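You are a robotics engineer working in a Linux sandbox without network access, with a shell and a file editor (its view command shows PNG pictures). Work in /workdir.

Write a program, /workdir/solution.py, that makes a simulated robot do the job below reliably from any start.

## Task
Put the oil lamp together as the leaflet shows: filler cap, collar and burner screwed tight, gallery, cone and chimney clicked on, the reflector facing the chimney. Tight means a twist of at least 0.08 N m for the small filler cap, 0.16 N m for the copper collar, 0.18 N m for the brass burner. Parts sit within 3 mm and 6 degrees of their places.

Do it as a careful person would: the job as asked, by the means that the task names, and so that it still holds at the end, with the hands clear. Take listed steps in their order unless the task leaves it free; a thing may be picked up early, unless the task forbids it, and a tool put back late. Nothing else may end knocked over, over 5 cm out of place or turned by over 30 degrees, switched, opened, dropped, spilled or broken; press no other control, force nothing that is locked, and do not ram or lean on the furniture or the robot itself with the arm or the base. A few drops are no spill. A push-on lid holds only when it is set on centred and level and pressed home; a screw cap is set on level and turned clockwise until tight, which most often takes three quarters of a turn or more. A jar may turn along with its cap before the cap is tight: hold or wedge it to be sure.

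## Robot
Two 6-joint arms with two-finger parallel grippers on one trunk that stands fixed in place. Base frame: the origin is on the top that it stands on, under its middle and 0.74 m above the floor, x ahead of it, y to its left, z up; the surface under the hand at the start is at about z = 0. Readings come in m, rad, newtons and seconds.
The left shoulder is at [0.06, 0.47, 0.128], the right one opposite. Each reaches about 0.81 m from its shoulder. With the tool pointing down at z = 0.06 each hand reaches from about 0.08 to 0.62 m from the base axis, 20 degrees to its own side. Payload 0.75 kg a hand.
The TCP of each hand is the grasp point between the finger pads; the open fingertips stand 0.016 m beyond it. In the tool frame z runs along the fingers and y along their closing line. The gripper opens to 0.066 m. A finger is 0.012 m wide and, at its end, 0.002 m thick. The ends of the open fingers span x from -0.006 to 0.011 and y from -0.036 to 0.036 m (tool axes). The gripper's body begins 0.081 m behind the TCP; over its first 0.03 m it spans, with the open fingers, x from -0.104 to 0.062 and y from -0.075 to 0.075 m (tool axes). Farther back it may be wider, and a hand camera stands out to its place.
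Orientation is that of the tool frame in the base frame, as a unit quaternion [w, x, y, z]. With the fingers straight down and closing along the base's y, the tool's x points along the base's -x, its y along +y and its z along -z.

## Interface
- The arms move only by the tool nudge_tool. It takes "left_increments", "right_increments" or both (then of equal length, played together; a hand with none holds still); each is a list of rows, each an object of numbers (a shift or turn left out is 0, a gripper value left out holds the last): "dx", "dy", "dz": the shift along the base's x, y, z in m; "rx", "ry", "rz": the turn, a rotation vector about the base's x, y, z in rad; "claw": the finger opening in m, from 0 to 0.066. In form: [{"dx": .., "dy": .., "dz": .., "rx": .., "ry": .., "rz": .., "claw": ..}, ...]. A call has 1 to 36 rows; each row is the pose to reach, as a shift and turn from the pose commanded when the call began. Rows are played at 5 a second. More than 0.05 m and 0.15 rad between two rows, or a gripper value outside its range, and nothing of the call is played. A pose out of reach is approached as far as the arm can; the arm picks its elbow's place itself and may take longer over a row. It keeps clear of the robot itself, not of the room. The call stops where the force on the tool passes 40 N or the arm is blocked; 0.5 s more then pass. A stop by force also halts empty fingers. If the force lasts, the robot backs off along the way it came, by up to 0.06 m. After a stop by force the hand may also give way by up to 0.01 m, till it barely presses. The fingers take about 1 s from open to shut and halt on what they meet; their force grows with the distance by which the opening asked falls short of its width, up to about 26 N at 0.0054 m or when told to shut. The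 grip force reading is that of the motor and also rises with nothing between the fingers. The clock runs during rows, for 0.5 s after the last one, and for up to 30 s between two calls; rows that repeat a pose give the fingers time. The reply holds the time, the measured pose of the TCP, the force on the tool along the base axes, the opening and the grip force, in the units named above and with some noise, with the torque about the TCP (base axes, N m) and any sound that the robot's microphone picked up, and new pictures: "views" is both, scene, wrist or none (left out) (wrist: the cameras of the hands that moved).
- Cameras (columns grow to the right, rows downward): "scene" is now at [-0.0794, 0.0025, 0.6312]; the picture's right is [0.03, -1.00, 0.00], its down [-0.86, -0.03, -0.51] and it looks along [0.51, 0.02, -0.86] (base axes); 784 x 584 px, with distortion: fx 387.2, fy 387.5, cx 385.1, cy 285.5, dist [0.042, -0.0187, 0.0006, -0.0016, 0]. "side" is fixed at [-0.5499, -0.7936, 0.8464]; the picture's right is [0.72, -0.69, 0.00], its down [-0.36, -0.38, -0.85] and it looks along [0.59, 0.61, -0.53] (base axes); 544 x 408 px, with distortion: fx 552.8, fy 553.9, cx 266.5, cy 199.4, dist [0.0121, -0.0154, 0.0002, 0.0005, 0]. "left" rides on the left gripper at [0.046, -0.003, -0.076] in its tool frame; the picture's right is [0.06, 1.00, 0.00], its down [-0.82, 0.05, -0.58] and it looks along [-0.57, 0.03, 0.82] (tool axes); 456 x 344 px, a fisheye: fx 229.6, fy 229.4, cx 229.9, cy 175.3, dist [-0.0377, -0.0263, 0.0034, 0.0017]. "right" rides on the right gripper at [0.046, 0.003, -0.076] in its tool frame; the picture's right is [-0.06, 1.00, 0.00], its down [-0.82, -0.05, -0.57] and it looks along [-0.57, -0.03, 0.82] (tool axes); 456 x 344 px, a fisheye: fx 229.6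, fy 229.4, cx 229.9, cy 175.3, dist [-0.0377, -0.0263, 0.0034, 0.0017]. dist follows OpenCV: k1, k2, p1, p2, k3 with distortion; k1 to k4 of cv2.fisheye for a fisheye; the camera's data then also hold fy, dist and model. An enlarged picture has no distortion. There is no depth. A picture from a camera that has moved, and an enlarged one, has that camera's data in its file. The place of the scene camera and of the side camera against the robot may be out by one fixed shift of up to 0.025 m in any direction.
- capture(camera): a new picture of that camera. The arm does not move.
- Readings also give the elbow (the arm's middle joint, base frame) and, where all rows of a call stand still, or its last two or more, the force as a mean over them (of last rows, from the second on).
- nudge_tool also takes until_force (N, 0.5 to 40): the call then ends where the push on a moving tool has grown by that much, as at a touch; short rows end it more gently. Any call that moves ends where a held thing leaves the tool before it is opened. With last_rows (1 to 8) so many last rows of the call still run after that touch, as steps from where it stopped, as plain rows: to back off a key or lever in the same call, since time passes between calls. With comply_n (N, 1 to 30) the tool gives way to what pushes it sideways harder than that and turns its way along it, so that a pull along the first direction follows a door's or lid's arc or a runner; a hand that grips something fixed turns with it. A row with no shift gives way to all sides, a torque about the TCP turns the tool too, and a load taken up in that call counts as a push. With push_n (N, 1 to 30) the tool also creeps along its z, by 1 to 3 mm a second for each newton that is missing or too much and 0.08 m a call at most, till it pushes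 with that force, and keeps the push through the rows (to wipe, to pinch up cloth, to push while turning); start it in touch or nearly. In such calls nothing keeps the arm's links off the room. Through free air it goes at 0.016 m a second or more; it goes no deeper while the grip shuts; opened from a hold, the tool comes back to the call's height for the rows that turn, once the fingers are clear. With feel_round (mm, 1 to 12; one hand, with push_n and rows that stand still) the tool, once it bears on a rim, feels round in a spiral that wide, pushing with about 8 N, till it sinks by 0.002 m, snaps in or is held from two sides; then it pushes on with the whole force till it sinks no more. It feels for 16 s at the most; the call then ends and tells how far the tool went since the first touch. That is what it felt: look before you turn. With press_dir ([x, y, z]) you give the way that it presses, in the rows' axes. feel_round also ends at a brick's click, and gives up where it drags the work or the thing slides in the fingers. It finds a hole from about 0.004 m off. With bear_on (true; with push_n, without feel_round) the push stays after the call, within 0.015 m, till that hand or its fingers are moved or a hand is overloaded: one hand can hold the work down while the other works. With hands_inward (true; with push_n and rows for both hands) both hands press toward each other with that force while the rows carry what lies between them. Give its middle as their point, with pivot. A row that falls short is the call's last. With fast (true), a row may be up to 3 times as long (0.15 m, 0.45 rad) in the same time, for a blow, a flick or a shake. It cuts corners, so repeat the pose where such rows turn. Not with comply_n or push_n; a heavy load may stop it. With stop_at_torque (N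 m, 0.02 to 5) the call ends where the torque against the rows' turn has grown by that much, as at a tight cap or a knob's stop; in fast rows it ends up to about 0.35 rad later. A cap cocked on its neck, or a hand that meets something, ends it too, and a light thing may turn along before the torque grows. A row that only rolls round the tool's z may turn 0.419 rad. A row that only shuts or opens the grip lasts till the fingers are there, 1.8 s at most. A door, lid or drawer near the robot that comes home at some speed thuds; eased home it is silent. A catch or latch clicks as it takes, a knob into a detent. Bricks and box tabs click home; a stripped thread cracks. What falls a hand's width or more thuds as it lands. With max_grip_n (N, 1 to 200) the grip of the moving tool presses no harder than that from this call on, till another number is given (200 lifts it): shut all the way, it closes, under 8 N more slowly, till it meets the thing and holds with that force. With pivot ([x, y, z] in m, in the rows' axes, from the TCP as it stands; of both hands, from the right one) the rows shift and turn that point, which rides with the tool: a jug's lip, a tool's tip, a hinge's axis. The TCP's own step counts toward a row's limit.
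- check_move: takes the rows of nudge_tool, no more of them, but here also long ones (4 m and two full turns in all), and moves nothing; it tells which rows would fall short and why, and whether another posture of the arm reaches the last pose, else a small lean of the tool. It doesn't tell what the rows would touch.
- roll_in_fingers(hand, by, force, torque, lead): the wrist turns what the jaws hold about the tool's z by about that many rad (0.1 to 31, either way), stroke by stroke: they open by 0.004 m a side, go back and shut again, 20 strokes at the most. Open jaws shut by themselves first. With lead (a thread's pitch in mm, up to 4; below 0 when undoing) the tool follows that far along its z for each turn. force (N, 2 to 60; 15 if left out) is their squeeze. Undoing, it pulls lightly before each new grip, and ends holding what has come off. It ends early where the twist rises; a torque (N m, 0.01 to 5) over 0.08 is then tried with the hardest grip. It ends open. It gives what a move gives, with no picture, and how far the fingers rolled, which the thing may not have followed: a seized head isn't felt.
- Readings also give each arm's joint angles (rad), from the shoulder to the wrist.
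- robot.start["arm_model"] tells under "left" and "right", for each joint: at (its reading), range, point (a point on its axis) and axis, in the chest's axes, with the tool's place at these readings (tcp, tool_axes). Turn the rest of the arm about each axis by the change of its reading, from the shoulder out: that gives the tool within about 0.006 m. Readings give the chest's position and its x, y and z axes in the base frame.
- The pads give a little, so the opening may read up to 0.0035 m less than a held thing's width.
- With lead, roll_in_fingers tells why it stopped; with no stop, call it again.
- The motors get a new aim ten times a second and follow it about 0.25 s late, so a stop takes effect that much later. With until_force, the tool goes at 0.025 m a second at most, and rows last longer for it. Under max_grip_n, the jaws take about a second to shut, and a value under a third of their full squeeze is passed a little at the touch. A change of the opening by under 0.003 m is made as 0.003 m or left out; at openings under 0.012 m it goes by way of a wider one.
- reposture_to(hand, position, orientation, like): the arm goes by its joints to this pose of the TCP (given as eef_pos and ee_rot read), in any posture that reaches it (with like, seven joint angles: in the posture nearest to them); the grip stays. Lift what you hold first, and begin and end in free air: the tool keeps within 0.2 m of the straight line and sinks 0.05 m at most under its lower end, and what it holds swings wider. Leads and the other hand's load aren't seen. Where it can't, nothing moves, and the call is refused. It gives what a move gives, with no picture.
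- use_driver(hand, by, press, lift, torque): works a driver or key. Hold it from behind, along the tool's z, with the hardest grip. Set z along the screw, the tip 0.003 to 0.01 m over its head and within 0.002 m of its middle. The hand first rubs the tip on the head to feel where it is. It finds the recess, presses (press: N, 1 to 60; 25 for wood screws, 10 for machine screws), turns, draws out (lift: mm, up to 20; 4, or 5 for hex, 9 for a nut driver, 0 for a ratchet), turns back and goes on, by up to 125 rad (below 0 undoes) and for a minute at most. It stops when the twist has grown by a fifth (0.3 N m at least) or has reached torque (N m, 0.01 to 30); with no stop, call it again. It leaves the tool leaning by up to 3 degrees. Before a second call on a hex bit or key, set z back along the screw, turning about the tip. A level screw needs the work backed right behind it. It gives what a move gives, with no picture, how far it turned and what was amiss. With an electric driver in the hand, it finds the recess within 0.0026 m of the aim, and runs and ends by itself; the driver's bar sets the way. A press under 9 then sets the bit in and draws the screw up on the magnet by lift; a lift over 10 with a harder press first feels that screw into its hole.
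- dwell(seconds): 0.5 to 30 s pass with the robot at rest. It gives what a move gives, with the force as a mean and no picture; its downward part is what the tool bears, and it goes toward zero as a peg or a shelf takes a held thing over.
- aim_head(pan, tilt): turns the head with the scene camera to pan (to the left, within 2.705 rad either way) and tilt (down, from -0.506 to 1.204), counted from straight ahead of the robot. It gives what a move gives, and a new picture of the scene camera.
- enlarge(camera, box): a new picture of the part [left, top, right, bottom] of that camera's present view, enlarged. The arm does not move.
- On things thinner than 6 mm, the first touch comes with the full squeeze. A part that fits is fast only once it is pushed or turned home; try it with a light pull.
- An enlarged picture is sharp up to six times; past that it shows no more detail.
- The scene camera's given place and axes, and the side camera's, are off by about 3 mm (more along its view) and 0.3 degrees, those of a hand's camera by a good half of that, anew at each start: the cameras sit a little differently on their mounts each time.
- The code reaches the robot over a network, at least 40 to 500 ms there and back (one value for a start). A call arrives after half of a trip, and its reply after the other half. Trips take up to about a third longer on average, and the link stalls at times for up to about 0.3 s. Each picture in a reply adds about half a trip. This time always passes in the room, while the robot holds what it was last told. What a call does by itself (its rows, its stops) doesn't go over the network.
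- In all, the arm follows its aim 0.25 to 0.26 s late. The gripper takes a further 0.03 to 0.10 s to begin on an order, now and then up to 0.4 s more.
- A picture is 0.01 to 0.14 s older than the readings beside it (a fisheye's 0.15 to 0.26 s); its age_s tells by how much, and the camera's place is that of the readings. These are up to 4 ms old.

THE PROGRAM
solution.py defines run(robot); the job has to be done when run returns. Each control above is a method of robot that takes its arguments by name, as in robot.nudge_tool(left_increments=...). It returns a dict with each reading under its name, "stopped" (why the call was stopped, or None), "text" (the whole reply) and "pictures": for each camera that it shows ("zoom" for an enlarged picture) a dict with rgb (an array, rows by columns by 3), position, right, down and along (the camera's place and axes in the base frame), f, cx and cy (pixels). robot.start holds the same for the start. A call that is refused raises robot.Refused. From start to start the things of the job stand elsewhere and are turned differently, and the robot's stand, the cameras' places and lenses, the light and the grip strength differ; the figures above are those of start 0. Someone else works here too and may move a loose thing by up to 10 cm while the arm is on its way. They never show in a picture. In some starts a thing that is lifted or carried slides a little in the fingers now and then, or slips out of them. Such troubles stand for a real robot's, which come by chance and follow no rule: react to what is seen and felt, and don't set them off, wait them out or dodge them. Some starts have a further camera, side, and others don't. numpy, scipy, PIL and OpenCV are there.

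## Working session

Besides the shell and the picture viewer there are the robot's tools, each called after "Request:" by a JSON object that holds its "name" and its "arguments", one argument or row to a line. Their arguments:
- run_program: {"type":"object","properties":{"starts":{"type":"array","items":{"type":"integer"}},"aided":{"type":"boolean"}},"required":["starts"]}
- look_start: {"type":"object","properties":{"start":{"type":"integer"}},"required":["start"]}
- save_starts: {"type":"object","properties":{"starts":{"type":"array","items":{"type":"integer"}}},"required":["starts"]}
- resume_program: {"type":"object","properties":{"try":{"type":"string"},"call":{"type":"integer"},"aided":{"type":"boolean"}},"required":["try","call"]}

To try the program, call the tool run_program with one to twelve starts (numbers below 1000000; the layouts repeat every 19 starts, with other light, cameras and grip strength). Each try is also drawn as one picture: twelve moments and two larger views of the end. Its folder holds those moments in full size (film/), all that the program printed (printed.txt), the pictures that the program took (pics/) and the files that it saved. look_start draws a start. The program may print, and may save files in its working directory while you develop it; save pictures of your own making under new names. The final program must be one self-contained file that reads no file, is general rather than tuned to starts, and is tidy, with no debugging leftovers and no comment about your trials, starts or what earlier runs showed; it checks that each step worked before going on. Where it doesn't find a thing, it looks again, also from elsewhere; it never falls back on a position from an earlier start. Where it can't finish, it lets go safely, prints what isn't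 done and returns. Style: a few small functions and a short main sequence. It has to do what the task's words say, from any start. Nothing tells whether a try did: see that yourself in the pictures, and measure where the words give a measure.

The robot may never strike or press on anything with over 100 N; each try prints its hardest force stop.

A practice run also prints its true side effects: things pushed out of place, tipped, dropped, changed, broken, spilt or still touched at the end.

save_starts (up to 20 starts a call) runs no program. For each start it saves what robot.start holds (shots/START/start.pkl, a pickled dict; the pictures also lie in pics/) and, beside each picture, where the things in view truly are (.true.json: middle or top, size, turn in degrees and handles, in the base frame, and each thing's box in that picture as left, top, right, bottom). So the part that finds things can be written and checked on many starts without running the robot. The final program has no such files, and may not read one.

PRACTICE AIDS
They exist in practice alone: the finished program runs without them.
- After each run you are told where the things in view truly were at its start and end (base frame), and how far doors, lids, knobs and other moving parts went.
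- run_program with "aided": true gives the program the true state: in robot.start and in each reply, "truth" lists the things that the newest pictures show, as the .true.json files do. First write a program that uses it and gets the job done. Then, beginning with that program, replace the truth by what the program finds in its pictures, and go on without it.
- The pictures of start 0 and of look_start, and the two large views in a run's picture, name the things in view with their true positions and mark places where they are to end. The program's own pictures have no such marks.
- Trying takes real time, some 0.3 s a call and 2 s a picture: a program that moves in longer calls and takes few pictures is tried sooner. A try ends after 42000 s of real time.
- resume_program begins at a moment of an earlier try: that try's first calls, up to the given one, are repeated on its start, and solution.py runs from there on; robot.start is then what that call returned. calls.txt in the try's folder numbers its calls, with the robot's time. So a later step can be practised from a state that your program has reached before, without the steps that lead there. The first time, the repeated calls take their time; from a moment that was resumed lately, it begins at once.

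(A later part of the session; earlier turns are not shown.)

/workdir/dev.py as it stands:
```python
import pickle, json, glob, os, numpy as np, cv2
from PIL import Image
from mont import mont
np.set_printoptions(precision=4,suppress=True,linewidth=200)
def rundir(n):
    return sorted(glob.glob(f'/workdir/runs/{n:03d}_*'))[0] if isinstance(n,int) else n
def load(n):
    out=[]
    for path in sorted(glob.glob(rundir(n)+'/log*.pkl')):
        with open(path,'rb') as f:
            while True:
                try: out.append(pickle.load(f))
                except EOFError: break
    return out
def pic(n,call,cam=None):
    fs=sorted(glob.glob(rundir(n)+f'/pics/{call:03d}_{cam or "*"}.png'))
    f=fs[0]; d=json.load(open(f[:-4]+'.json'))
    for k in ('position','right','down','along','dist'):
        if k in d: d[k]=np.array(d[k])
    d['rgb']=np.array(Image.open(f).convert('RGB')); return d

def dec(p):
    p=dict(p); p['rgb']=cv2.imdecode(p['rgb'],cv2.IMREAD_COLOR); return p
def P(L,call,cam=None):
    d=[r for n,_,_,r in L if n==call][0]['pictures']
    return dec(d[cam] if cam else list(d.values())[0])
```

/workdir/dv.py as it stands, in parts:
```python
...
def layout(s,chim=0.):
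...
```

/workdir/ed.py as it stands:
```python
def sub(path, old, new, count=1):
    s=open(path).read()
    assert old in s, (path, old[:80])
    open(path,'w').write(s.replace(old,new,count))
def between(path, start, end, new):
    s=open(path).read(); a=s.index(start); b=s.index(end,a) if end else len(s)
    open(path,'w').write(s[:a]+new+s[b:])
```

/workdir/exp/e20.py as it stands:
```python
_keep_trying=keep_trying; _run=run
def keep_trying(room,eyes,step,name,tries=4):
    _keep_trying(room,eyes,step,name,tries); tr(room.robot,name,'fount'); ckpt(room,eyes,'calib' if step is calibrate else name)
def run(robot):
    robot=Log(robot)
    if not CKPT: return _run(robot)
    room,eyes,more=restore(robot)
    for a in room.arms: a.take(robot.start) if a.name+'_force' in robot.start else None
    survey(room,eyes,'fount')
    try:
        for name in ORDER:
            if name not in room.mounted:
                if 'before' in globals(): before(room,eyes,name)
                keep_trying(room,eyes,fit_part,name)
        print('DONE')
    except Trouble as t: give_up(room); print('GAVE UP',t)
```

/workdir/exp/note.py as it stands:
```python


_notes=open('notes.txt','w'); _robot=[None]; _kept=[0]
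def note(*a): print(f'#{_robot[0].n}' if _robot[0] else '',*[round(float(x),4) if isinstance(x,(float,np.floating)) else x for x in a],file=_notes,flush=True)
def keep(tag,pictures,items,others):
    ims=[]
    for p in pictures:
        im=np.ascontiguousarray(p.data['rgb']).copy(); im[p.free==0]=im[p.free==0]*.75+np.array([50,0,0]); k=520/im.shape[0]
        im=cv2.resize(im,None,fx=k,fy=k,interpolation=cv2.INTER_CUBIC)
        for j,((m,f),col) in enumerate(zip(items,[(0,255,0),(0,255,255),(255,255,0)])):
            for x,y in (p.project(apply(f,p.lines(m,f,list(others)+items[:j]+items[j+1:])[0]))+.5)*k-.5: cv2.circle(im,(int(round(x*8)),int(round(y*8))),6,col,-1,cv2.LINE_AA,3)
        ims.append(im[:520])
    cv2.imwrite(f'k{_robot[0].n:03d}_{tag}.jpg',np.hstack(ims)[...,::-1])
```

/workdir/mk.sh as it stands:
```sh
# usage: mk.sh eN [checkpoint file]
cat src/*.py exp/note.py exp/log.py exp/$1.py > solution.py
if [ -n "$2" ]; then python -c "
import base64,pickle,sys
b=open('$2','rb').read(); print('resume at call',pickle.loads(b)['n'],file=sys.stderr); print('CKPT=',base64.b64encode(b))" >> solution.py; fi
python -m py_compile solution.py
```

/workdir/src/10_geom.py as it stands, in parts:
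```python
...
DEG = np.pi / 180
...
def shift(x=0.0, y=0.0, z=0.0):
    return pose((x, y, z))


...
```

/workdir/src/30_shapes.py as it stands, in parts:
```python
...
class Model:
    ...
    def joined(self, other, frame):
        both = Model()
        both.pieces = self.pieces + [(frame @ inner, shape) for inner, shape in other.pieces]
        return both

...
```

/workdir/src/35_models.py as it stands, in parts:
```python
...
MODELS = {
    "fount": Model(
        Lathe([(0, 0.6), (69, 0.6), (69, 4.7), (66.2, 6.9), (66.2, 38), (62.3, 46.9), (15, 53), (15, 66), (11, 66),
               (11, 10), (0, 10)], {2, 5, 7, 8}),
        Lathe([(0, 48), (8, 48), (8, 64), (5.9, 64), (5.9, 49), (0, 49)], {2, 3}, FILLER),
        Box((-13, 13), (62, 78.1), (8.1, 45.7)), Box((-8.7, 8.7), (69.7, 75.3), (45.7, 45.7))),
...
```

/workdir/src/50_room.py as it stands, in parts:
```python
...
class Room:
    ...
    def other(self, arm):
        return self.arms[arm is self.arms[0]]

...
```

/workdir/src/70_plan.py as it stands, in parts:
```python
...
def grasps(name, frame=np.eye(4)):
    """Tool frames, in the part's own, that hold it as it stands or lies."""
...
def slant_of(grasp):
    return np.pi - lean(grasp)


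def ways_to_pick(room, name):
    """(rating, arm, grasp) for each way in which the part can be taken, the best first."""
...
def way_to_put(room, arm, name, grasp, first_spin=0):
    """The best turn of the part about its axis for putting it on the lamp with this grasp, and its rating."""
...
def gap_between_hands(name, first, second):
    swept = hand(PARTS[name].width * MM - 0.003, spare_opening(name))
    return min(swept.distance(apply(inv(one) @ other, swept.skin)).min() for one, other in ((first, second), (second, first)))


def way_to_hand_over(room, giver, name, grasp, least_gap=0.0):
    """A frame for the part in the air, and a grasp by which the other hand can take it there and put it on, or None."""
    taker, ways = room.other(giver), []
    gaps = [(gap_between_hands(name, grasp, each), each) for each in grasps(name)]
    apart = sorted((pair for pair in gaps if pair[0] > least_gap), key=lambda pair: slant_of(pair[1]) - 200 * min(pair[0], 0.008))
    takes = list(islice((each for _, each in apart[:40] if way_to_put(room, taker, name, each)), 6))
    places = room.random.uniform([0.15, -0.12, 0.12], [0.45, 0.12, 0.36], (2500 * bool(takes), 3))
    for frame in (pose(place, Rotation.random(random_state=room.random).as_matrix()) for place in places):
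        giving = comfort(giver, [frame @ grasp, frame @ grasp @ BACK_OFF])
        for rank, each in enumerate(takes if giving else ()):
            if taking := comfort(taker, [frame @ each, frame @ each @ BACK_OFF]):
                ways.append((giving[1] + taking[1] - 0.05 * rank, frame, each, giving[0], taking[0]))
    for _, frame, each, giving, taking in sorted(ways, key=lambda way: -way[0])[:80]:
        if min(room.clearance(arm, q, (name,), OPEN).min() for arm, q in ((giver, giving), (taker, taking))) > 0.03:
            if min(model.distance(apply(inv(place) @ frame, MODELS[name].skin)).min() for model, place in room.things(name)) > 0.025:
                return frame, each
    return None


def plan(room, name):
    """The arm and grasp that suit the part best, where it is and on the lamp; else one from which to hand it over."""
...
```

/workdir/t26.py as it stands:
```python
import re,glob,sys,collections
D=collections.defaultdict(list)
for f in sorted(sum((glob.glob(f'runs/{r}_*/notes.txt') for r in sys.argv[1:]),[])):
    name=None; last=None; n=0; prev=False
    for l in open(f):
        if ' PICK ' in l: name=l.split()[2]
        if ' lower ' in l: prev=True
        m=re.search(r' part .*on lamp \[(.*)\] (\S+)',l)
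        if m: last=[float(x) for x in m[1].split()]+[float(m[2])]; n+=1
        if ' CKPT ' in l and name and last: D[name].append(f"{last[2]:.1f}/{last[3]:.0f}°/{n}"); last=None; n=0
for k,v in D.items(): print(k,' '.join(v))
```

View /workdir/v/a.jpg

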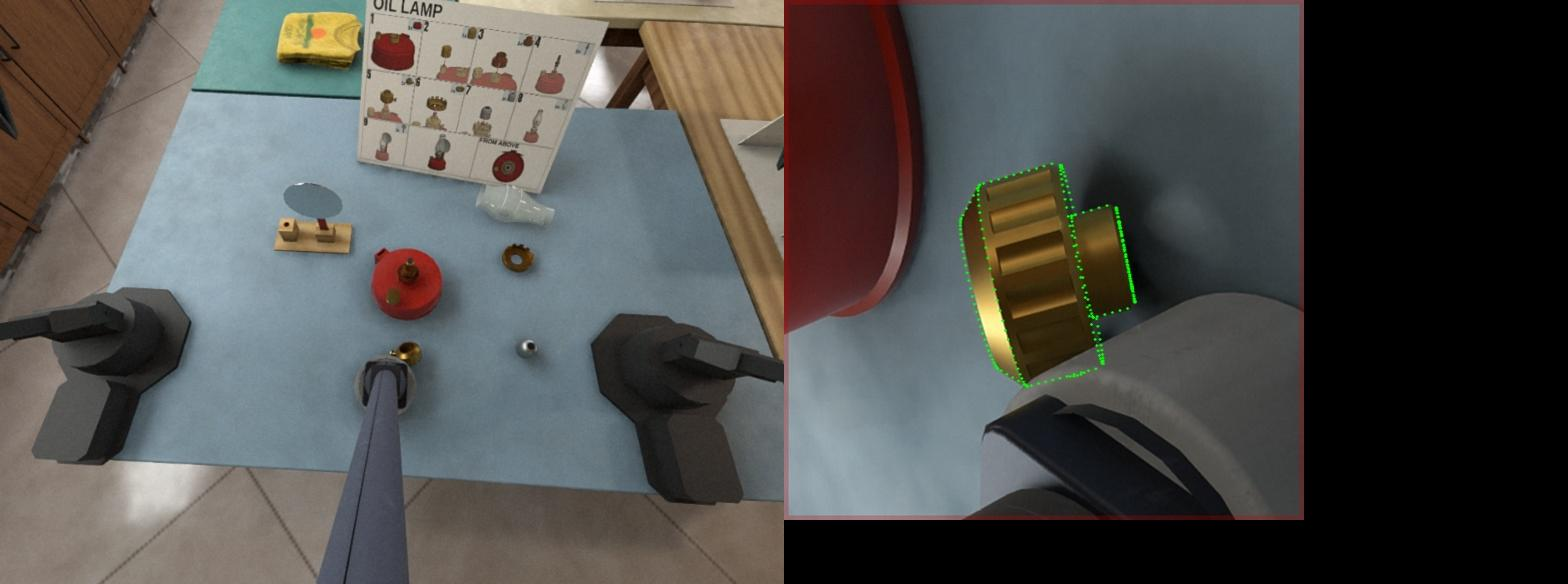

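```bash
cd /workdir && cat > t28.py <<'E'
from dv import *
import dv
st=pickle.load(open('runs/056_start121/'+sorted(f for f in __import__('os').listdir('runs/056_start121') if f.startswith('ck_fallen8'))[-1],'rb')); room=layout(0); vars(room).update(st['room'])
for n,f in room.mounted.items(): room.lamp=room.lamp.joined(MODELS[n],f)
W=ways_to_pick(room,'cone'); print(room.places['cone'])
for r,a,g in W[:12]:
    gaps=[(round(gap_between_hands('cone',g,e)*1e3,1),round(slant_of(e)/DEG),bool(way_to_put(room,room.other(a),'cone',e))) for e in grasps('cone')]
    print(round(r,2),a.name,round(slant_of(g)/DEG),g[:3,3]*1e3,sorted(gaps)[-3:],max([x for x in gaps if x[2]],default=0))
E
python t28.py 2>&1 | sed 's/np.float64//g'
```

```text
[[-0.    0.11 -0.99  0.13]
 [-0.   -0.99 -0.11  0.01]
 [-1.   -0.    0.    0.02]
 [ 0.    0.    0.    1.  ]]
1.2 right 95 [-2.99 -0.   10.74] [((-4.4), 24, True), ((-1.4), 0, True), ((-1.4), 0, True)] ((-1.4), 0, True)
1.19 left 95 [-2.99 -0.   10.74] [((-4.4), 24, True), ((-1.4), 0, True), ((-1.4), 0, True)] ((-1.4), 0, True)
0.49 left 110 [-2.95 -0.    9.93] [((0.0), 12, True), ((1.7), 0, True), ((1.7), 0, True)] ((1.7), 0, True)
0.48 right 110 [-2.95 -0.    9.93] [((0.0), 12, True), ((1.7), 0, True), ((1.7), 0, True)] ((1.7), 0, True)
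0.4 right 95 [-8.11  2.17 10.27] [((-3.9), 12, True), ((-1.1), 0, True), ((-1.1), 0, True)] ((-1.1), 0, True)
0.38 left 95 [-8.11  2.17 10.27] [((-3.9), 12, True), ((-1.1), 0, True), ((-1.1), 0, True)] ((-1.1), 0, True)
0.38 right 95 [-8.11 -2.17 10.27] [((-3.9), 12, True), ((-1.1), 0, True), ((-1.1), 0, True)] ((-1.1), 0, True)
0.3 left 95 [-8.11 -2.17 10.27] [((-3.9), 12, True), ((-1.1), 0, True), ((-1.1), 0, True)] ((-1.1), 0, True)
0.04 left 110 [-8.71  2.33  7.72] [((1.6), 12, True), ((1.9), 0, True), ((1.9), 0, True)] ((1.9), 0, True)
0.03 right 110 [-8.71 -2.33  7.72] [((1.6), 12, True), ((1.9), 0, True), ((1.9), 0, True)] ((1.9), 0, True)
-0.02 left 110 [-8.71 -2.33  7.72] [((1.6), 12, True), ((1.9), 0, True), ((1.9), 0, True)] ((1.9), 0, True)
-0.03 right 110 [-8.71  2.33  7.72] [((1.6), 12, True), ((1.9), 0, True), ((1.9), 0, True)] ((1.9), 0, True)
```

```bash
cd /workdir && cat > e1.py <<'E'
from ed import *
sub('src/70_plan.py','''    gaps = [(gap_between_hands(name, grasp, each), each) for each in grasps(name)]
''','''    depths = (0, -0.004) if name in ("cap", "cone", "burner") else (0,)
    gaps = [(gap_between_hands(name, grasp, each), each) for each in (full @ shift(z=depth) for full in grasps(name) for depth in depths)]
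''')
sub('src/70_plan.py','least_gap=0.0','least_gap=-0.001')
E
python e1.py; cat > t28.py <<'E'
from dv import *
import dv,os
dv.note=lambda *a:None
for run,n in (('runs/056_start121/','cone'),('runs/056_start117/','burner')):
  for ck in sorted(f for f in os.listdir(run) if f.startswith('ck_fallen'))[-3:]:
    st=pickle.load(open(run+ck,'rb')); room=layout(0); vars(room).update(st['room'])
    for m,f in room.mounted.items(): room.lamp=room.lamp.joined(MODELS[m],f)
    p=plan(room,n); print(ck,len(ways_to_pick(room,n)),p and (p[0].name,slant_of(p[1])/DEG,gap_between_hands(n,p[1],way_to_hand_over(room,p[0],n,p[1])[1])))
E
python t28.py
```

```text
ck_fallen704.pkl 17 None
ck_fallen787.pkl 22 ('left', np.float64(110.0), np.float64(0.0036446694866865397))
ck_fallen824.pkl 24 ('left', np.float64(110.0), np.float64(0.003322076772936831))
ck_fallen497.pkl 0 None
ck_fallen518.pkl 0 None
ck_fallen540.pkl 0 None
```

```bash
cd /workdir && sed -i 's/tries=4/tries=6/' exp/e20.py && sh mk.sh e20; cp solution.py hist/057.py
```

```text
(no output)
```

Request:
{"name": "run_program", "arguments": {
  "starts": [136,140,143,144,145,147,149,150,151,152,158,161]
}}

```text
start 136: the program ran to its end; ended at 2000 s after 852 calls; force stops 0; side effects: none; picture: runs/057_start136/film.png
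truly, at the start (base frame, m): lamp fount middle [0.236, -0.032, 0.033], turned -129.0 degrees; lamp wick middle [0.3, 0.214, 0.056], turned -90.0 degrees; tin reflector middle [0.293, 0.14, 0.097], turned -90.0 degrees; small filler cap middle [0.185, 0.182, 0.01], turned 163.0 degrees; copper collar middle [0.204, 0.243, 0.013], turned -18.0 degrees; brass burner middle [-0.001, -0.124, 0.017], turned 149.0 degrees; pronged gallery middle [0.27, -0.252, 0.007], turned -78.0 degrees; flame cone middle [0.083, -0.249, 0.016], turned 136.0 degrees; glass chimney middle [0.38, -0.249, 0.031], turned -34.0 degrees; wick holder middle [0.3, 0.167, 0.023], turned -90.0 degrees; leaflet middle [0.568, -0.128, 0.133], turned -100.0 degrees
truly, at the end (base frame, m): lamp fount middle [0.202, -0.027, 0.033], turned -47.0 degrees; lamp wick middle [0.199, -0.03, 0.063], turned -39.0 degrees; tin reflector middle [0.247, 0.013, 0.106], turned -47.0 degrees; small filler cap middle [0.155, -0.003, 0.062], turned 176.0 degrees; copper collar middle [0.199, -0.03, 0.068], turned 77.0 degrees; brass burner middle [0.197, -0.036, 0.085], turned -109.0 degrees; pronged gallery middle [0.199, -0.03, 0.099], turned -24.0 degrees; flame cone middle [0.199, -0.03, 0.111], turned 130.0 degrees; glass chimney middle [0.199, -0.03, 0.17], turned -39.0 degrees; wick holder middle [0.3, 0.167, 0.023], turned -90.0 degrees
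The lamp is put together.

start 140: the program ran to its end; ended at 1720 s after 734 calls; force stops 0; side effects: none; picture: runs/057_start140/film.png
truly, at the start (base frame, m): lamp fount middle [0.36, -0.001, 0.033], turned 23.0 degrees; lamp wick middle [0.301, 0.274, 0.056], turned -95.0 degrees; tin reflector middle [0.288, 0.201, 0.097], turned -95.0 degrees; small filler cap middle [0.221, 0.354, 0.01], turned 169.0 degrees; copper collar middle [0.462, 0.318, 0.013], turned -49.0 degrees; brass burner middle [0.249, -0.163, 0.017], turned -102.0 degrees; pronged gallery middle [0.18, -0.026, 0.007], turned 70.0 degrees; flame cone middle [0.467, -0.14, 0.016], turned 102.0 degrees; glass chimney middle [0.252, -0.274, 0.034], turned -162.0 degrees; wick holder middle [0.297, 0.228, 0.023], turned -95.0 degrees; leaflet middle [0.628, 0.079, 0.133], turned -86.0 degrees
truly, at the end (base frame, m): lamp fount middle [0.309, 0.0, 0.033], turned -36.0 degrees; lamp wick middle [0.307, -0.004, 0.064], turned -57.0 degrees; tin reflector middle [0.345, 0.048, 0.106], turned -36.0 degrees; small filler cap middle [0.258, 0.014, 0.062], turned 90.0 degrees; copper collar middle [0.306, -0.004, 0.068], turned -126.0 degrees; brass burner middle [0.303, -0.009, 0.085], turned -118.0 degrees; pronged gallery middle [0.306, -0.004, 0.099], turned -163.0 degrees; flame cone middle [0.306, -0.004, 0.111], turned 140.0 degrees; glass chimney middle [0.306, -0.004, 0.17], turned -37.0 degrees; wick holder middle [0.297, 0.228, 0.023], turned -94.0 degrees; leaflet middle [0.53, -0.731, 0.133], turned 0.0 degrees
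The lamp is put together.

start 143: the program ran to its end; ended at 1556 s after 743 calls; force stops 0; side effects: none; picture: runs/057_start143/film.png
truly, at the start (base frame, m): lamp fount middle [0.247, 0.004, 0.033], turned -60.0 degrees; lamp wick middle [0.298, 0.302, 0.056], turned -100.0 degrees; tin reflector middle [0.278, 0.23, 0.097], turned -100.0 degrees; small filler cap middle [0.054, 0.309, 0.01], turned 0.0 degrees; copper collar middle [0.111, 0.171, 0.013], turned 125.0 degrees; brass burner middle [0.079, -0.182, 0.017], turned -37.0 degrees; pronged gallery middle [0.181, -0.176, 0.007], turned 125.0 degrees; flame cone middle [0.151, -0.294, 0.016], turned 128.0 degrees; glass chimney middle [0.354, -0.219, 0.031], turned -108.0 degrees; leaflet middle [0.497, 0.129, 0.133], turned -101.0 degrees; wick holder middle [0.29, 0.256, 0.023], turned -100.0 degrees
truly, at the end (base frame, m): lamp fount middle [0.237, 0.008, 0.033], turned -44.0 degrees; lamp wick middle [0.234, 0.004, 0.064], turned -65.0 degrees; tin reflector middle [0.279, 0.05, 0.106], turned -44.0 degrees; small filler cap middle [0.188, 0.029, 0.062], turned -21.0 degrees; copper collar middle [0.234, 0.004, 0.068], turned 141.0 degrees; brass burner middle [0.237, -0.001, 0.086], turned -56.0 degrees; pronged gallery middle [0.234, 0.004, 0.099], turned 114.0 degrees; flame cone middle [0.234, 0.004, 0.111], turned 141.0 degrees; glass chimney middle [0.234, 0.004, 0.17], turned -65.0 degrees; wick holder middle [0.289, 0.256, 0.023], turned -100.0 degrees; leaflet middle [0.48, -0.781, 0.133], turned 0.0 degrees
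gallery: the gallery is not where it was
The lamp is put together.

start 144: the program ran to its end; ended at 1804 s after 844 calls; force stops 0; side effects: none; picture: runs/057_start144/film.png
truly, at the start (base frame, m): lamp fount middle [0.26, -0.036, 0.033], turned -40.0 degrees; lamp wick middle [0.281, 0.294, 0.056], turned -90.0 degrees; tin reflector middle [0.274, 0.22, 0.097], turned -90.0 degrees; small filler cap middle [0.129, 0.054, 0.01], turned -78.0 degrees; copper collar middle [0.181, 0.237, 0.013], turned 47.0 degrees; brass burner middle [0.248, -0.224, 0.017], turned 128.0 degrees; pronged gallery middle [0.126, -0.332, 0.007], turned -157.0 degrees; flame cone middle [0.113, -0.089, 0.016], turned 127.0 degrees; glass chimney middle [0.408, -0.323, 0.031], turned -92.0 degrees; wick holder middle [0.281, 0.248, 0.023], turned -90.0 degrees; leaflet middle [0.565, 0.062, 0.133], turned -72.0 degrees
truly, at the end (base frame, m): lamp fount middle [0.251, -0.015, 0.033], turned -46.0 degrees; lamp wick middle [0.248, -0.017, 0.063], turned -61.0 degrees; tin reflector middle [0.294, 0.027, 0.106], turned -46.0 degrees; small filler cap middle [0.203, 0.008, 0.062], turned -63.0 degrees; copper collar middle [0.247, -0.018, 0.068], turned 141.0 degrees; brass burner middle [0.247, -0.012, 0.085], turned 94.0 degrees; pronged gallery middle [0.247, -0.018, 0.099], turned -123.0 degrees; flame cone middle [0.247, -0.018, 0.111], turned 143.0 degrees; glass chimney middle [0.247, -0.018, 0.17], turned -44.0 degrees; wick holder middle [0.28, 0.248, 0.023], turned -90.0 degrees
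The lamp is put together.

start 145: the program ran to its end; ended at 1589 s after 778 calls; force stops 0; side effects: none; picture: runs/057_start145/film.png
truly, at the start (base frame, m): lamp fount middle [0.376, 0.021, 0.033], turned -15.0 degrees; lamp wick middle [0.301, 0.31, 0.056], turned -106.0 degrees; tin reflector middle [0.274, 0.241, 0.097], turned -106.0 degrees; small filler cap middle [0.076, 0.019, 0.01], turned 25.0 degrees; copper collar middle [0.214, 0.048, 0.013], turned 63.0 degrees; brass burner middle [0.415, -0.297, 0.017], turned -86.0 degrees; pronged gallery middle [0.237, -0.217, 0.007], turned -64.0 degrees; flame cone middle [0.149, -0.163, 0.016], turned -12.0 degrees; glass chimney middle [0.418, -0.138, 0.034], turned 166.0 degrees; wick holder middle [0.288, 0.265, 0.023], turned -106.0 degrees; leaflet middle [0.639, -0.024, 0.133], turned -93.0 degrees
truly, at the end (base frame, m): lamp fount middle [0.318, 0.009, 0.033], turned -46.0 degrees; lamp wick middle [0.315, 0.006, 0.064], turned -48.0 degrees; tin reflector middle [0.361, 0.051, 0.106], turned -46.0 degrees; small filler cap middle [0.27, 0.031, 0.062], turned -32.0 degrees; copper collar middle [0.315, 0.006, 0.068], turned 17.0 degrees; brass burner middle [0.313, 0.0, 0.086], turned -109.0 degrees; pronged gallery middle [0.315, 0.006, 0.099], turned -71.0 degrees; flame cone middle [0.315, 0.006, 0.111], turned -17.0 degrees; glass chimney middle [0.315, 0.006, 0.17], turned -69.0 degrees; wick holder middle [0.287, 0.266, 0.023], turned -106.0 degrees
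burner: the burner is not where it was
The lamp is put together.

start 147: the program ran to its end; ended at 1789 s after 807 calls; force stops 0; side effects: none; picture: runs/057_start147/film.png
truly, at the start (base frame, m): lamp fount middle [0.341, 0.011, 0.033], turned 149.0 degrees; lamp wick middle [0.4, 0.285, 0.056], turned -85.0 degrees; tin reflector middle [0.399, 0.211, 0.097], turned -85.0 degrees; small filler cap middle [0.192, 0.297, 0.01], turned -101.0 degrees; copper collar middle [0.284, 0.232, 0.013], turned -150.0 degrees; brass burner middle [0.404, -0.285, 0.017], turned 169.0 degrees; pronged gallery middle [0.189, -0.065, 0.007], turned -76.0 degrees; flame cone middle [0.439, -0.21, 0.016], turned -143.0 degrees; glass chimney middle [0.254, -0.311, 0.034], turned 93.0 degrees; wick holder middle [0.404, 0.239, 0.023], turned -85.0 degrees; leaflet middle [0.617, -0.011, 0.133], turned -90.0 degrees
truly, at the end (base frame, m): lamp fount middle [0.302, -0.004, 0.033], turned -74.0 degrees; lamp wick middle [0.297, -0.005, 0.064], turned -27.0 degrees; tin reflector middle [0.359, 0.013, 0.106], turned -74.0 degrees; small filler cap middle [0.27, 0.039, 0.062], turned -114.0 degrees; copper collar middle [0.297, -0.005, 0.068], turned -164.0 degrees; brass burner middle [0.291, -0.006, 0.085], turned -169.0 degrees; pronged gallery middle [0.297, -0.005, 0.099], turned -12.0 degrees; flame cone middle [0.297, -0.005, 0.111], turned -103.0 degrees; glass chimney middle [0.297, -0.005, 0.17], turned -176.0 degrees; wick holder middle [0.411, 0.24, 0.023], turned -82.0 degrees
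The lamp is put together.

start 149: the program ran to its end; ended at 1684 s after 782 calls; force stops 0; side effects: none; picture: runs/057_start149/film.png
truly, at the start (base frame, m): lamp fount middle [0.195, -0.048, 0.033], turned -44.0 degrees; lamp wick middle [0.292, 0.394, 0.056], turned -123.0 degrees; tin reflector middle [0.246, 0.335, 0.097], turned -123.0 degrees; small filler cap middle [0.005, 0.293, 0.01], turned -122.0 degrees; copper collar middle [0.242, 0.198, 0.013], turned 140.0 degrees; brass burner middle [0.366, 0.067, 0.017], turned 141.0 degrees; pronged gallery middle [0.385, -0.219, 0.007], turned 115.0 degrees; flame cone middle [0.05, 0.168, 0.016], turned 131.0 degrees; glass chimney middle [0.132, -0.272, 0.034], turned -157.0 degrees; leaflet middle [0.537, 0.054, 0.133], turned -88.0 degrees; wick holder middle [0.267, 0.355, 0.023], turned -123.0 degrees
truly, at the end (base frame, m): lamp fount middle [0.183, -0.021, 0.033], turned -58.0 degrees; lamp wick middle [0.179, -0.023, 0.064], turned -84.0 degrees; tin reflector middle [0.234, 0.011, 0.106], turned -58.0 degrees; small filler cap middle [0.141, 0.012, 0.062], turned -114.0 degrees; copper collar middle [0.18, -0.023, 0.068], turned 120.0 degrees; brass burner middle [0.177, -0.018, 0.085], turned 116.0 degrees; pronged gallery middle [0.18, -0.023, 0.099], turned 158.0 degrees; flame cone middle [0.18, -0.023, 0.111], turned 134.0 degrees; glass chimney middle [0.18, -0.023, 0.17], turned -38.0 degrees; wick holder middle [0.267, 0.354, 0.023], turned -123.0 degrees; leaflet middle [0.43, -0.731, 0.133], turned 0.0 degrees
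The lamp is put together.

start 150: the program ran to its end; ended at 1540 s after 716 calls; force stops 0; side effects: none; picture: runs/057_start150/film.png
truly, at the start (base frame, m): lamp fount middle [0.28, 0.024, 0.033], turned -75.0 degrees; lamp wick middle [0.307, 0.311, 0.056], turned -77.0 degrees; tin reflector middle [0.317, 0.238, 0.097], turned -77.0 degrees; small filler cap middle [0.515, 0.232, 0.01], turned 41.0 degrees; copper collar middle [0.172, 0.224, 0.013], turned 97.0 degrees; brass burner middle [0.344, -0.126, 0.017], turned 121.0 degrees; pronged gallery middle [0.103, -0.145, 0.007], turned 96.0 degrees; flame cone middle [0.42, -0.084, 0.016], turned 36.0 degrees; glass chimney middle [0.33, -0.263, 0.031], turned -142.0 degrees; wick holder middle [0.318, 0.266, 0.023], turned -77.0 degrees; leaflet middle [0.585, -0.051, 0.133], turned -97.0 degrees
truly, at the end (base frame, m): lamp fount middle [0.26, 0.013, 0.033], turned -44.0 degrees; lamp wick middle [0.256, 0.011, 0.064], turned -70.0 degrees; tin reflector middle [0.302, 0.056, 0.106], turned -44.0 degrees; small filler cap middle [0.211, 0.034, 0.062], turned 59.0 degrees; copper collar middle [0.256, 0.01, 0.068], turned 109.0 degrees; brass burner middle [0.254, 0.016, 0.085], turned 111.0 degrees; pronged gallery middle [0.256, 0.01, 0.099], turned 76.0 degrees; flame cone middle [0.256, 0.01, 0.111], turned 51.0 degrees; glass chimney middle [0.256, 0.01, 0.17], turned -66.0 degrees; wick holder middle [0.317, 0.266, 0.023], turned -77.0 degrees
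The lamp is put together.

start 151: the program ran to its end; ended at 2336 s after 1070 calls; force stops 0; side effects: none; picture: runs/057_start151/film.png
truly, at the start (base frame, m): lamp fount middle [0.339, -0.063, 0.033], turned 90.0 degrees; lamp wick middle [0.361, 0.167, 0.056], turned -97.0 degrees; tin reflector middle [0.344, 0.094, 0.097], turned -97.0 degrees; small filler cap middle [0.219, -0.069, 0.01], turned 153.0 degrees; copper collar middle [0.113, 0.034, 0.013], turned -30.0 degrees; brass burner middle [0.257, -0.331, 0.017], turned -85.0 degrees; pronged gallery middle [0.246, -0.212, 0.007], turned 113.0 degrees; flame cone middle [0.39, -0.341, 0.016], turned 91.0 degrees; glass chimney middle [0.056, -0.249, 0.034], turned -159.0 degrees; wick holder middle [0.355, 0.121, 0.023], turned -97.0 degrees; leaflet middle [0.586, -0.046, 0.133], turned -93.0 degrees
truly, at the end (base frame, m): lamp fount middle [0.201, 0.033, 0.033], turned -53.0 degrees; lamp wick middle [0.197, 0.031, 0.064], turned 67.0 degrees; tin reflector middle [0.249, 0.069, 0.106], turned -53.0 degrees; small filler cap middle [0.156, 0.062, 0.062], turned 161.0 degrees; copper collar middle [0.197, 0.03, 0.068], turned -122.0 degrees; brass burner middle [0.199, 0.024, 0.085], turned -72.0 degrees; pronged gallery middle [0.197, 0.03, 0.099], turned 120.0 degrees; flame cone middle [0.197, 0.03, 0.111], turned 154.0 degrees; glass chimney middle [0.197, 0.03, 0.17], turned -25.0 degrees
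The lamp is put together.

start 152: the program ran to its end; ended at 1801 s after 769 calls; force stops 0; side effects: none; picture: runs/057_start152/film.png
truly, at the start (base frame, m): lamp fount middle [0.255, -0.079, 0.033], turned -109.0 degrees; lamp wick middle [0.178, 0.341, 0.056], turned -66.0 degrees; tin reflector middle [0.202, 0.271, 0.097], turned -66.0 degrees; small filler cap middle [0.172, 0.076, 0.01], turned -16.0 degrees; copper collar middle [0.238, 0.122, 0.013], turned -175.0 degrees; brass burner middle [0.142, 0.148, 0.017], turned 111.0 degrees; pronged gallery middle [0.073, -0.173, 0.007], turned -81.0 degrees; flame cone middle [0.352, 0.13, 0.016], turned 43.0 degrees; glass chimney middle [0.31, -0.274, 0.031], turned 11.0 degrees; leaflet middle [0.519, -0.015, 0.133], turned -85.0 degrees; wick holder middle [0.197, 0.299, 0.023], turned -66.0 degrees
truly, at the end (base frame, m): lamp fount middle [0.249, -0.009, 0.033], turned -37.0 degrees; lamp wick middle [0.246, -0.013, 0.064], turned -18.0 degrees; tin reflector middle [0.285, 0.039, 0.106], turned -37.0 degrees; small filler cap middle [0.198, 0.007, 0.062], turned -54.0 degrees; copper collar middle [0.246, -0.013, 0.068], turned 169.0 degrees; brass burner middle [0.242, -0.008, 0.085], turned 125.0 degrees; pronged gallery middle [0.246, -0.013, 0.099], turned -97.0 degrees; flame cone middle [0.246, -0.013, 0.111], turned 42.0 degrees; glass chimney middle [0.246, -0.013, 0.17], turned -12.0 degrees; wick holder middle [0.197, 0.299, 0.023], turned -66.0 degrees; leaflet middle [0.43, -0.781, 0.133], turned 0.0 degrees
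The lamp is put together.

start 158: the program ran to its end; ended at 1581 s after 787 calls; force stops 0; side effects: none; picture: runs/057_start158/film.png
truly, at the start (base frame, m): lamp fount middle [0.233, 0.065, 0.033], turned 15.0 degrees; lamp wick middle [0.346, 0.35, 0.056], turned -96.0 degrees; tin reflector middle [0.332, 0.277, 0.097], turned -96.0 degrees; small filler cap middle [0.084, 0.06, 0.01], turned -68.0 degrees; copper collar middle [0.08, 0.236, 0.013], turned 4.0 degrees; brass burner middle [0.12, -0.168, 0.017], turned -132.0 degrees; pronged gallery middle [0.223, -0.139, 0.007], turned -116.0 degrees; flame cone middle [0.312, -0.082, 0.016], turned 86.0 degrees; glass chimney middle [0.33, -0.319, 0.034], turned -85.0 degrees; wick holder middle [0.341, 0.304, 0.023], turned -96.0 degrees; leaflet middle [0.514, -0.014, 0.133], turned -82.0 degrees
truly, at the end (base frame, m): lamp fount middle [0.229, 0.025, 0.033], turned -42.0 degrees; lamp wick middle [0.226, 0.022, 0.064], turned -163.0 degrees; tin reflector middle [0.269, 0.07, 0.106], turned -42.0 degrees; small filler cap middle [0.179, 0.045, 0.062], turned -148.0 degrees; copper collar middle [0.226, 0.022, 0.068], turned 32.0 degrees; brass burner middle [0.22, 0.019, 0.085], turned -152.0 degrees; pronged gallery middle [0.226, 0.022, 0.099], turned -90.0 degrees; flame cone middle [0.226, 0.022, 0.111], turned 101.0 degrees; glass chimney middle [0.226, 0.022, 0.17], turned -44.0 degrees; wick holder middle [0.341, 0.304, 0.023], turned -96.0 degrees; leaflet middle [0.48, -0.781, 0.133], turned 0.0 degrees
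wick: the lamp is not where it was
The lamp is put together.

start 161: the program ran to its end; ended at 1409 s after 721 calls; force stops 0; side effects: lamp wick is still touched; picture: runs/057_start161/film.png
truly, at the start (base frame, m): lamp fount middle [0.334, 0.103, 0.033], turned -48.0 degrees; lamp wick middle [0.39, 0.365, 0.056], turned -73.0 degrees; tin reflector middle [0.404, 0.292, 0.097], turned -73.0 degrees; small filler cap middle [0.112, 0.175, 0.01], turned -64.0 degrees; copper collar middle [0.079, 0.264, 0.013], turned -71.0 degrees; brass burner middle [0.391, -0.109, 0.017], turned 27.0 degrees; pronged gallery middle [0.22, -0.064, 0.007], turned 153.0 degrees; flame cone middle [0.246, -0.17, 0.016], turned -2.0 degrees; glass chimney middle [0.358, -0.26, 0.034], turned 124.0 degrees; wick holder middle [0.403, 0.321, 0.023], turned -73.0 degrees; leaflet middle [0.602, -0.006, 0.133], turned -96.0 degrees
truly, at the end (base frame, m): lamp fount middle [0.165, 0.049, 0.033], turned -55.0 degrees; lamp wick middle [0.158, 0.05, 0.14], turned 137.0 degrees; tin reflector middle [0.403, 0.292, 0.097], turned -73.0 degrees; small filler cap middle [0.121, 0.079, 0.062], turned -77.0 degrees; copper collar middle [0.161, 0.046, 0.068], turned -63.0 degrees; brass burner middle [0.391, -0.109, 0.017], turned 27.0 degrees; pronged gallery middle [0.22, -0.064, 0.007], turned 153.0 degrees; flame cone middle [0.246, -0.17, 0.016], turned -2.0 degrees; glass chimney middle [0.358, -0.26, 0.034], turned 124.0 degrees; wick holder middle [0.402, 0.321, 0.023], turned -73.0 degrees; leaflet middle [0.53, -0.731, 0.133], turned 0.0 degrees; leaflet middle [0.602, -0.006, 0.133], turned -96.0 degrees
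wick: the wick does not go in
wick: the left arm does not reach a pose
wick: the left arm does not reach a pose
wick: the left arm does not reach a pose
wick: the left arm does not reach a pose
wick: the left arm does not reach a pose
Stopped: the step with the wick failed 6 times. Not done: wick, burner, gallery, cone, chimney, reflector.
```

```bash
cd /workdir && python t26.py 057; sed -n '/PICK wick/,/TROUBLE/p' runs/057_start161/notes.txt | grep -v ' settle \|  seen \|   lamp [lr]' | sed 's/np.float64//g' | tr -s ' ' | cut -c1-130 | head -64
```

```text
cap 56.4/1°/4 56.2/0°/4 56.4/1°/4 56.1/1°/4 56.2/1°/5 56.2/1°/4 56.2/0°/4 56.3/1°/4 56.3/2°/4 56.3/1°/4 56.5/1°/4 56.2/0°/4
collar 59.4/0°/5 59.5/1°/4 59.5/1°/4 59.5/1°/5 59.7/1°/5 59.5/0°/4 59.6/1°/4 59.4/0°/4 59.5/1°/4 59.5/1°/4 59.5/0°/4 59.6/1°/4
wick 14.1/1°/5 14.2/0°/6 14.1/2°/4 12.9/1°/4 14.2/2°/6 14.2/1°/5 14.2/1°/5 14.1/1°/5 14.2/1°/6 14.1/1°/4 13.9/0°/8
burner 72.8/0°/6 73.0/0°/4 73.0/1°/4 72.7/0°/16 72.9/1°/4 72.9/1°/5 72.7/0°/4 73.0/1°/4 72.7/0°/4 72.8/0°/4 72.8/0°/5
gallery 94.1/1°/4 93.9/0°/4 93.7/1°/9 94.1/1°/6 93.9/1°/4 93.6/1°/5 94.2/0°/5 93.7/1°/4 93.7/1°/5 94.0/1°/4 93.4/1°/4
cone 96.5/1°/5 96.1/0°/5 96.7/1°/4 96.7/0°/6 96.7/0°/6 95.7/1°/4 96.8/1°/4 96.4/0°/4 96.5/1°/5 96.9/0°/4 96.7/0°/4
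chimney 97.2/1°/18 97.0/0°/5 97.4/0°/4 97.5/1°/4 97.0/0°/7 96.8/0°/6 97.3/0°/5 96.8/0°/5 97.1/0°/37 97.2/0°/5 97.2/0°/6
reflector 14.7/0°/4 14.6/0°/4 14.9/0°/4 14.9/1°/4 14.8/1°/4 14.8/1°/7 15.2/1°/4 14.6/0°/4 14.8/1°/6 14.9/0°/5 14.8/0°/4
#311 PICK wick left 35.0
#313 locate wick 0.9177 [-0.27 -0.48 0.85 -0.45 0.23 -0. ]
#315 locate wick 0.9371 [-0.31 -0.18 0.27 -0.15 0.22 -0. ]
#317 at grasp [ 1.48 0.73 -0.3 ] [1. 0. 1.6]
#318 grip wick 0.0103
#320 HOLD 0.918 [-0.48 0.97 0.39 -0.49 -0.06 -0.34]
#322 LOOKOUTS 130 [((-0.41), -72)]
#327 part 0.7659 moved [ 0.28 -3.27 -1.65 1.63 -0.38 1.22] on lamp [ -2.02 -3.49 114.44] 2.3515
#333 part 0.6598 moved [-1.47 -2.03 0.04 0.31 -1.43 0.2 ] on lamp [ 2.25 -1.02 89.54] 1.4077
#334 lower 76.6513 [ 1.61 -1.34 77.49] [ 0.6 -1.1 1.6]
#335 lower 63.7675 [ 1.88 -1.15 63.96] [ 0.6 -0.8 1.7]
#336 lower 50.8838 [ 1. -1.13 50.91] [0.5 0.6 0.3]
#337 lower 38.0 [ 1.22 -0.85 38.8 ] [ 0.6 -1.1 1.5]
#342 part 0.7386 moved [ 2.24 5.15 2.98 -1.5 2.03 -1.03] on lamp [-5.56 2.4 32.23] 1.9892
#350 part 0.8519 moved [ 3.51 3.82 1.98 -2.77 5.31 -1.75] on lamp [-5.38 1.84 34.12] 6.1255
#355 part 0.805 moved [-0.31 -2.12 -0.51 0.84 -0.04 0.49] on lamp [ 1.72 -1.19 32.93] 1.4443
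#356 lower 21.9632 [ 0.19 -1.77 27.39] [ 1.1 0.1 13.8]
#360 part 0.8597 moved [-0.98 0.8 -0.83 -0.35 -0.77 -0.14] on lamp [ 1.13 -0.73 27.3 ] 1.4712
#367 part 0.8123 moved [-0.17 -0.26 -0.22 -0.27 0.03 -0.14] on lamp [ 0.4 0.29 33.84] 0.1173
#368 lower 22.4218 [-0.82 -1.24 27.63] [ 0.9 -0.8 14.4]
#372 part 0.8438 moved [-2.96 1.76 -1.56 -1. -2.46 -0.42] on lamp [ 0.6 2.2 27.23] 2.2376
#380 part 0.8101 moved [ 0.96 0.89 1.16 -0.06 0.57 -0.07] on lamp [-1.35 0.71 32.44] 0.412
#388 part 0.8661 moved [ 2.21 1.03 1.21 -0.38 1.63 -0.36] on lamp [-2.57 -0.98 33.53] 1.6139
#395 part 0.8805 moved [ 4.51 1.12 2.44 -0.08 3.09 -0.31] on lamp [-4.26 -1.88 33.6 ] 2.8009
#396 lower 22.3019 [-3.75 -2.96 26.84] [ 1.7 -0.1 13.7]
#400 part 0.8429 moved [-0.74 2.12 -0.89 -1.29 -0.71 -0.58] on lamp [-4.07 -0.27 26.93] 2.6375
#404 LOOKOUTS 118 [((-0.36), -126)]
#409 part 0.6322 moved [-3.71 -0.11 -4.82 1.57 -0.59 0.92] on lamp [ 4.9 0.4 111.57] 1.8281
#415 part 0.6436 moved [ 2.17 -2.66 2.52 0.37 2.03 0.02] on lamp [-1.96 -2.85 88.94] 2.0358
#420 part 0.6422 moved [-0.44 -5.69 0.13 2.32 -0.08 1.18] on lamp [ 1.43 -6.05 89.11] 2.6656
#426 part 0.7464 moved [-0.55 -1.66 1.07 0.6 0.02 0.3 ] on lamp [ 1.69 -2.8 90.43] 0.4094
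#427 lower 77.3207 [-1.59 -1.71 71.81] [ 0.7 -2.4 2. ]
#428 lower 64.2138 [-1.35 -2. 58.91] [ 2.1 -2.8 1. ]
#429 lower 51.1069 [-1.15 -1.94 48.54] [ 0.5 -2.9 0.5]
#430 lower 38.0 [-0.15 -1.83 37.52] [ 0.4 -1.7 1.8]
#438 part 0.7984 moved [-2.91 4.51 -1.67 -1.61 -2.45 -0.78] on lamp [ 1.58 4.4 34.2 ] 3.1104
#443 part 0.7917 moved [-0.3 3.18 -0.41 0.36 -0.26 0.22] on lamp [-0.83 3.05 31.94] 0.0525
#451 part 0.8008 moved [ 0.29 1.2 -0.3 -0.66 0.05 -0.38] on lamp [-1.53 1.02 32.27] 0.9758
#452 lower 21.6373 [-1.11 0.85 27.04] [-0.7 5. 11.2]
#456 part 0.9184 moved [-0.1 -2.55 -0.96 0.36 -0.12 0.21] on lamp [-0.28 -1.4 27.65] 0.6655
#464 part 0.8233 moved [-0.24 3.02 0.56 -0.75 -0.15 -0.42] on lamp [-0.12 1.76 33.11] 1.2487
#465 lower 22.0554 [ 0.59 1.61 27.26] [ 3.6 -3.5 12.9]
#469 part 0.9254 moved [ 0.74 -3.08 -1.07 0.99 0.31 0.55] on lamp [ 1.19 -1.47 27.73] 0.1233
#474 part 0.8347 moved [ 0. 4.23 1.73 -0.77 0.19 -0.45] on lamp [-1.66 3.94 32.77] 1.1013
#482 part 0.8266 moved [ 1.21 0.99 0.01 -0.27 0.98 -0.22] on lamp [-0.31 1.7 33.76] 0.9289
#489 part 0.8057 moved [ 0.22 0.93 0.4 -0.22 0.26 -0.14] on lamp [-0.54 1.52 32.41] 0.7356
#490 lower 21.7058 [ 0.07 0.98 27.16] [ 3.4 -0.8 14.5]
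#494 part 0.9086 moved [-0.05 -1.02 -0.26 -0.33 0.02 -0.18] on lamp [ 0.66 0.1 27.39] 0.7496
#498 LOOKOUTS 120 [((-0.44), -100)]
#503 part 0.6162 moved [-0.24 -2.96 -0.51 1.77 -0.7 1.01] on lamp [ -2.6 -7.81 112.17] 2.9099
#510 part 0.6667 moved [-0.9 -2.24 -0.37 -0.54 0.56 -0.32] on lamp [ 0.56 -2.03 89.59] 0.9132
#516 part 0.6721 moved [ 0.21 -0.44 -0.25 0.36 -0.79 0.24] on lamp [-0.14 -0.01 90.28] 1.5787
#522 part 0.6855 moved [ 0.05 -0.23 0.3 -0.15 0.1 -0.09] on lamp [-0.34 0.05 90.47] 0.3105
#523 lower 77.351 [-0.61 -1.28 77.61] [ 3.9 -8.7 1.4]
#524 lower 64.234 [ 0.4 -1.3 66.13] [ 1.7 -6.9 1.5]
#525 lower 51.117 [ 0.31 -0.36 53.66] [ 1.2 -1.5 1.2]
#526 lower 38.0 [ 0.34 -0.84 40.49] [ 0.4 -1.5 1.7]
#534 part 0.8033 moved [ 1.75 2.17 1.68 -0.2 0.74 -0.15] on lamp [-1.39 0.54 33.08] 0.9811
#535 lower 22.0417 [-0.48 0.11 27.23] [ 1.5 -3.8 13.8]
#539 part 0.8824 moved [-1.05 -2.38 -1.37 1.03 -0.46 0.58] on lamp [ 1.25 -2.19 28.04] 0.419
#544 part 0.8374 moved [ 1.43 2.57 1.51 -0.6 0.38 -0.34] on lamp [-1.76 3.02 32.71] 0.8739
#549 part 0.8238 moved [ 0.11 0.42 0.75 0.15 -0.13 0.09] on lamp [-0.93 0.09 32.68] 0.3289
#555 part 0.9016 moved [ 3.22 0.42 1.48 -0.22 2.48 -0.23] on lamp [-4.07 -0.11 33.69] 2.4928
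#556 lower 22.3466 [-2.67 -0.42 27.51] [ 1.1 -0.7 15.3]
```

```bash
cd /workdir && python - <<'E'
import cv2,numpy as np
R='runs/057_start161/'
a=[cv2.imread(R+f'k{k}_watch.jpg') for k in (327,342,367,372)]
cv2.imwrite('v/a.jpg',cv2.resize(np.vstack(a),None,fx=.85,fy=.85,interpolation=cv2.INTER_AREA))
E
```

```text
(no output)
```

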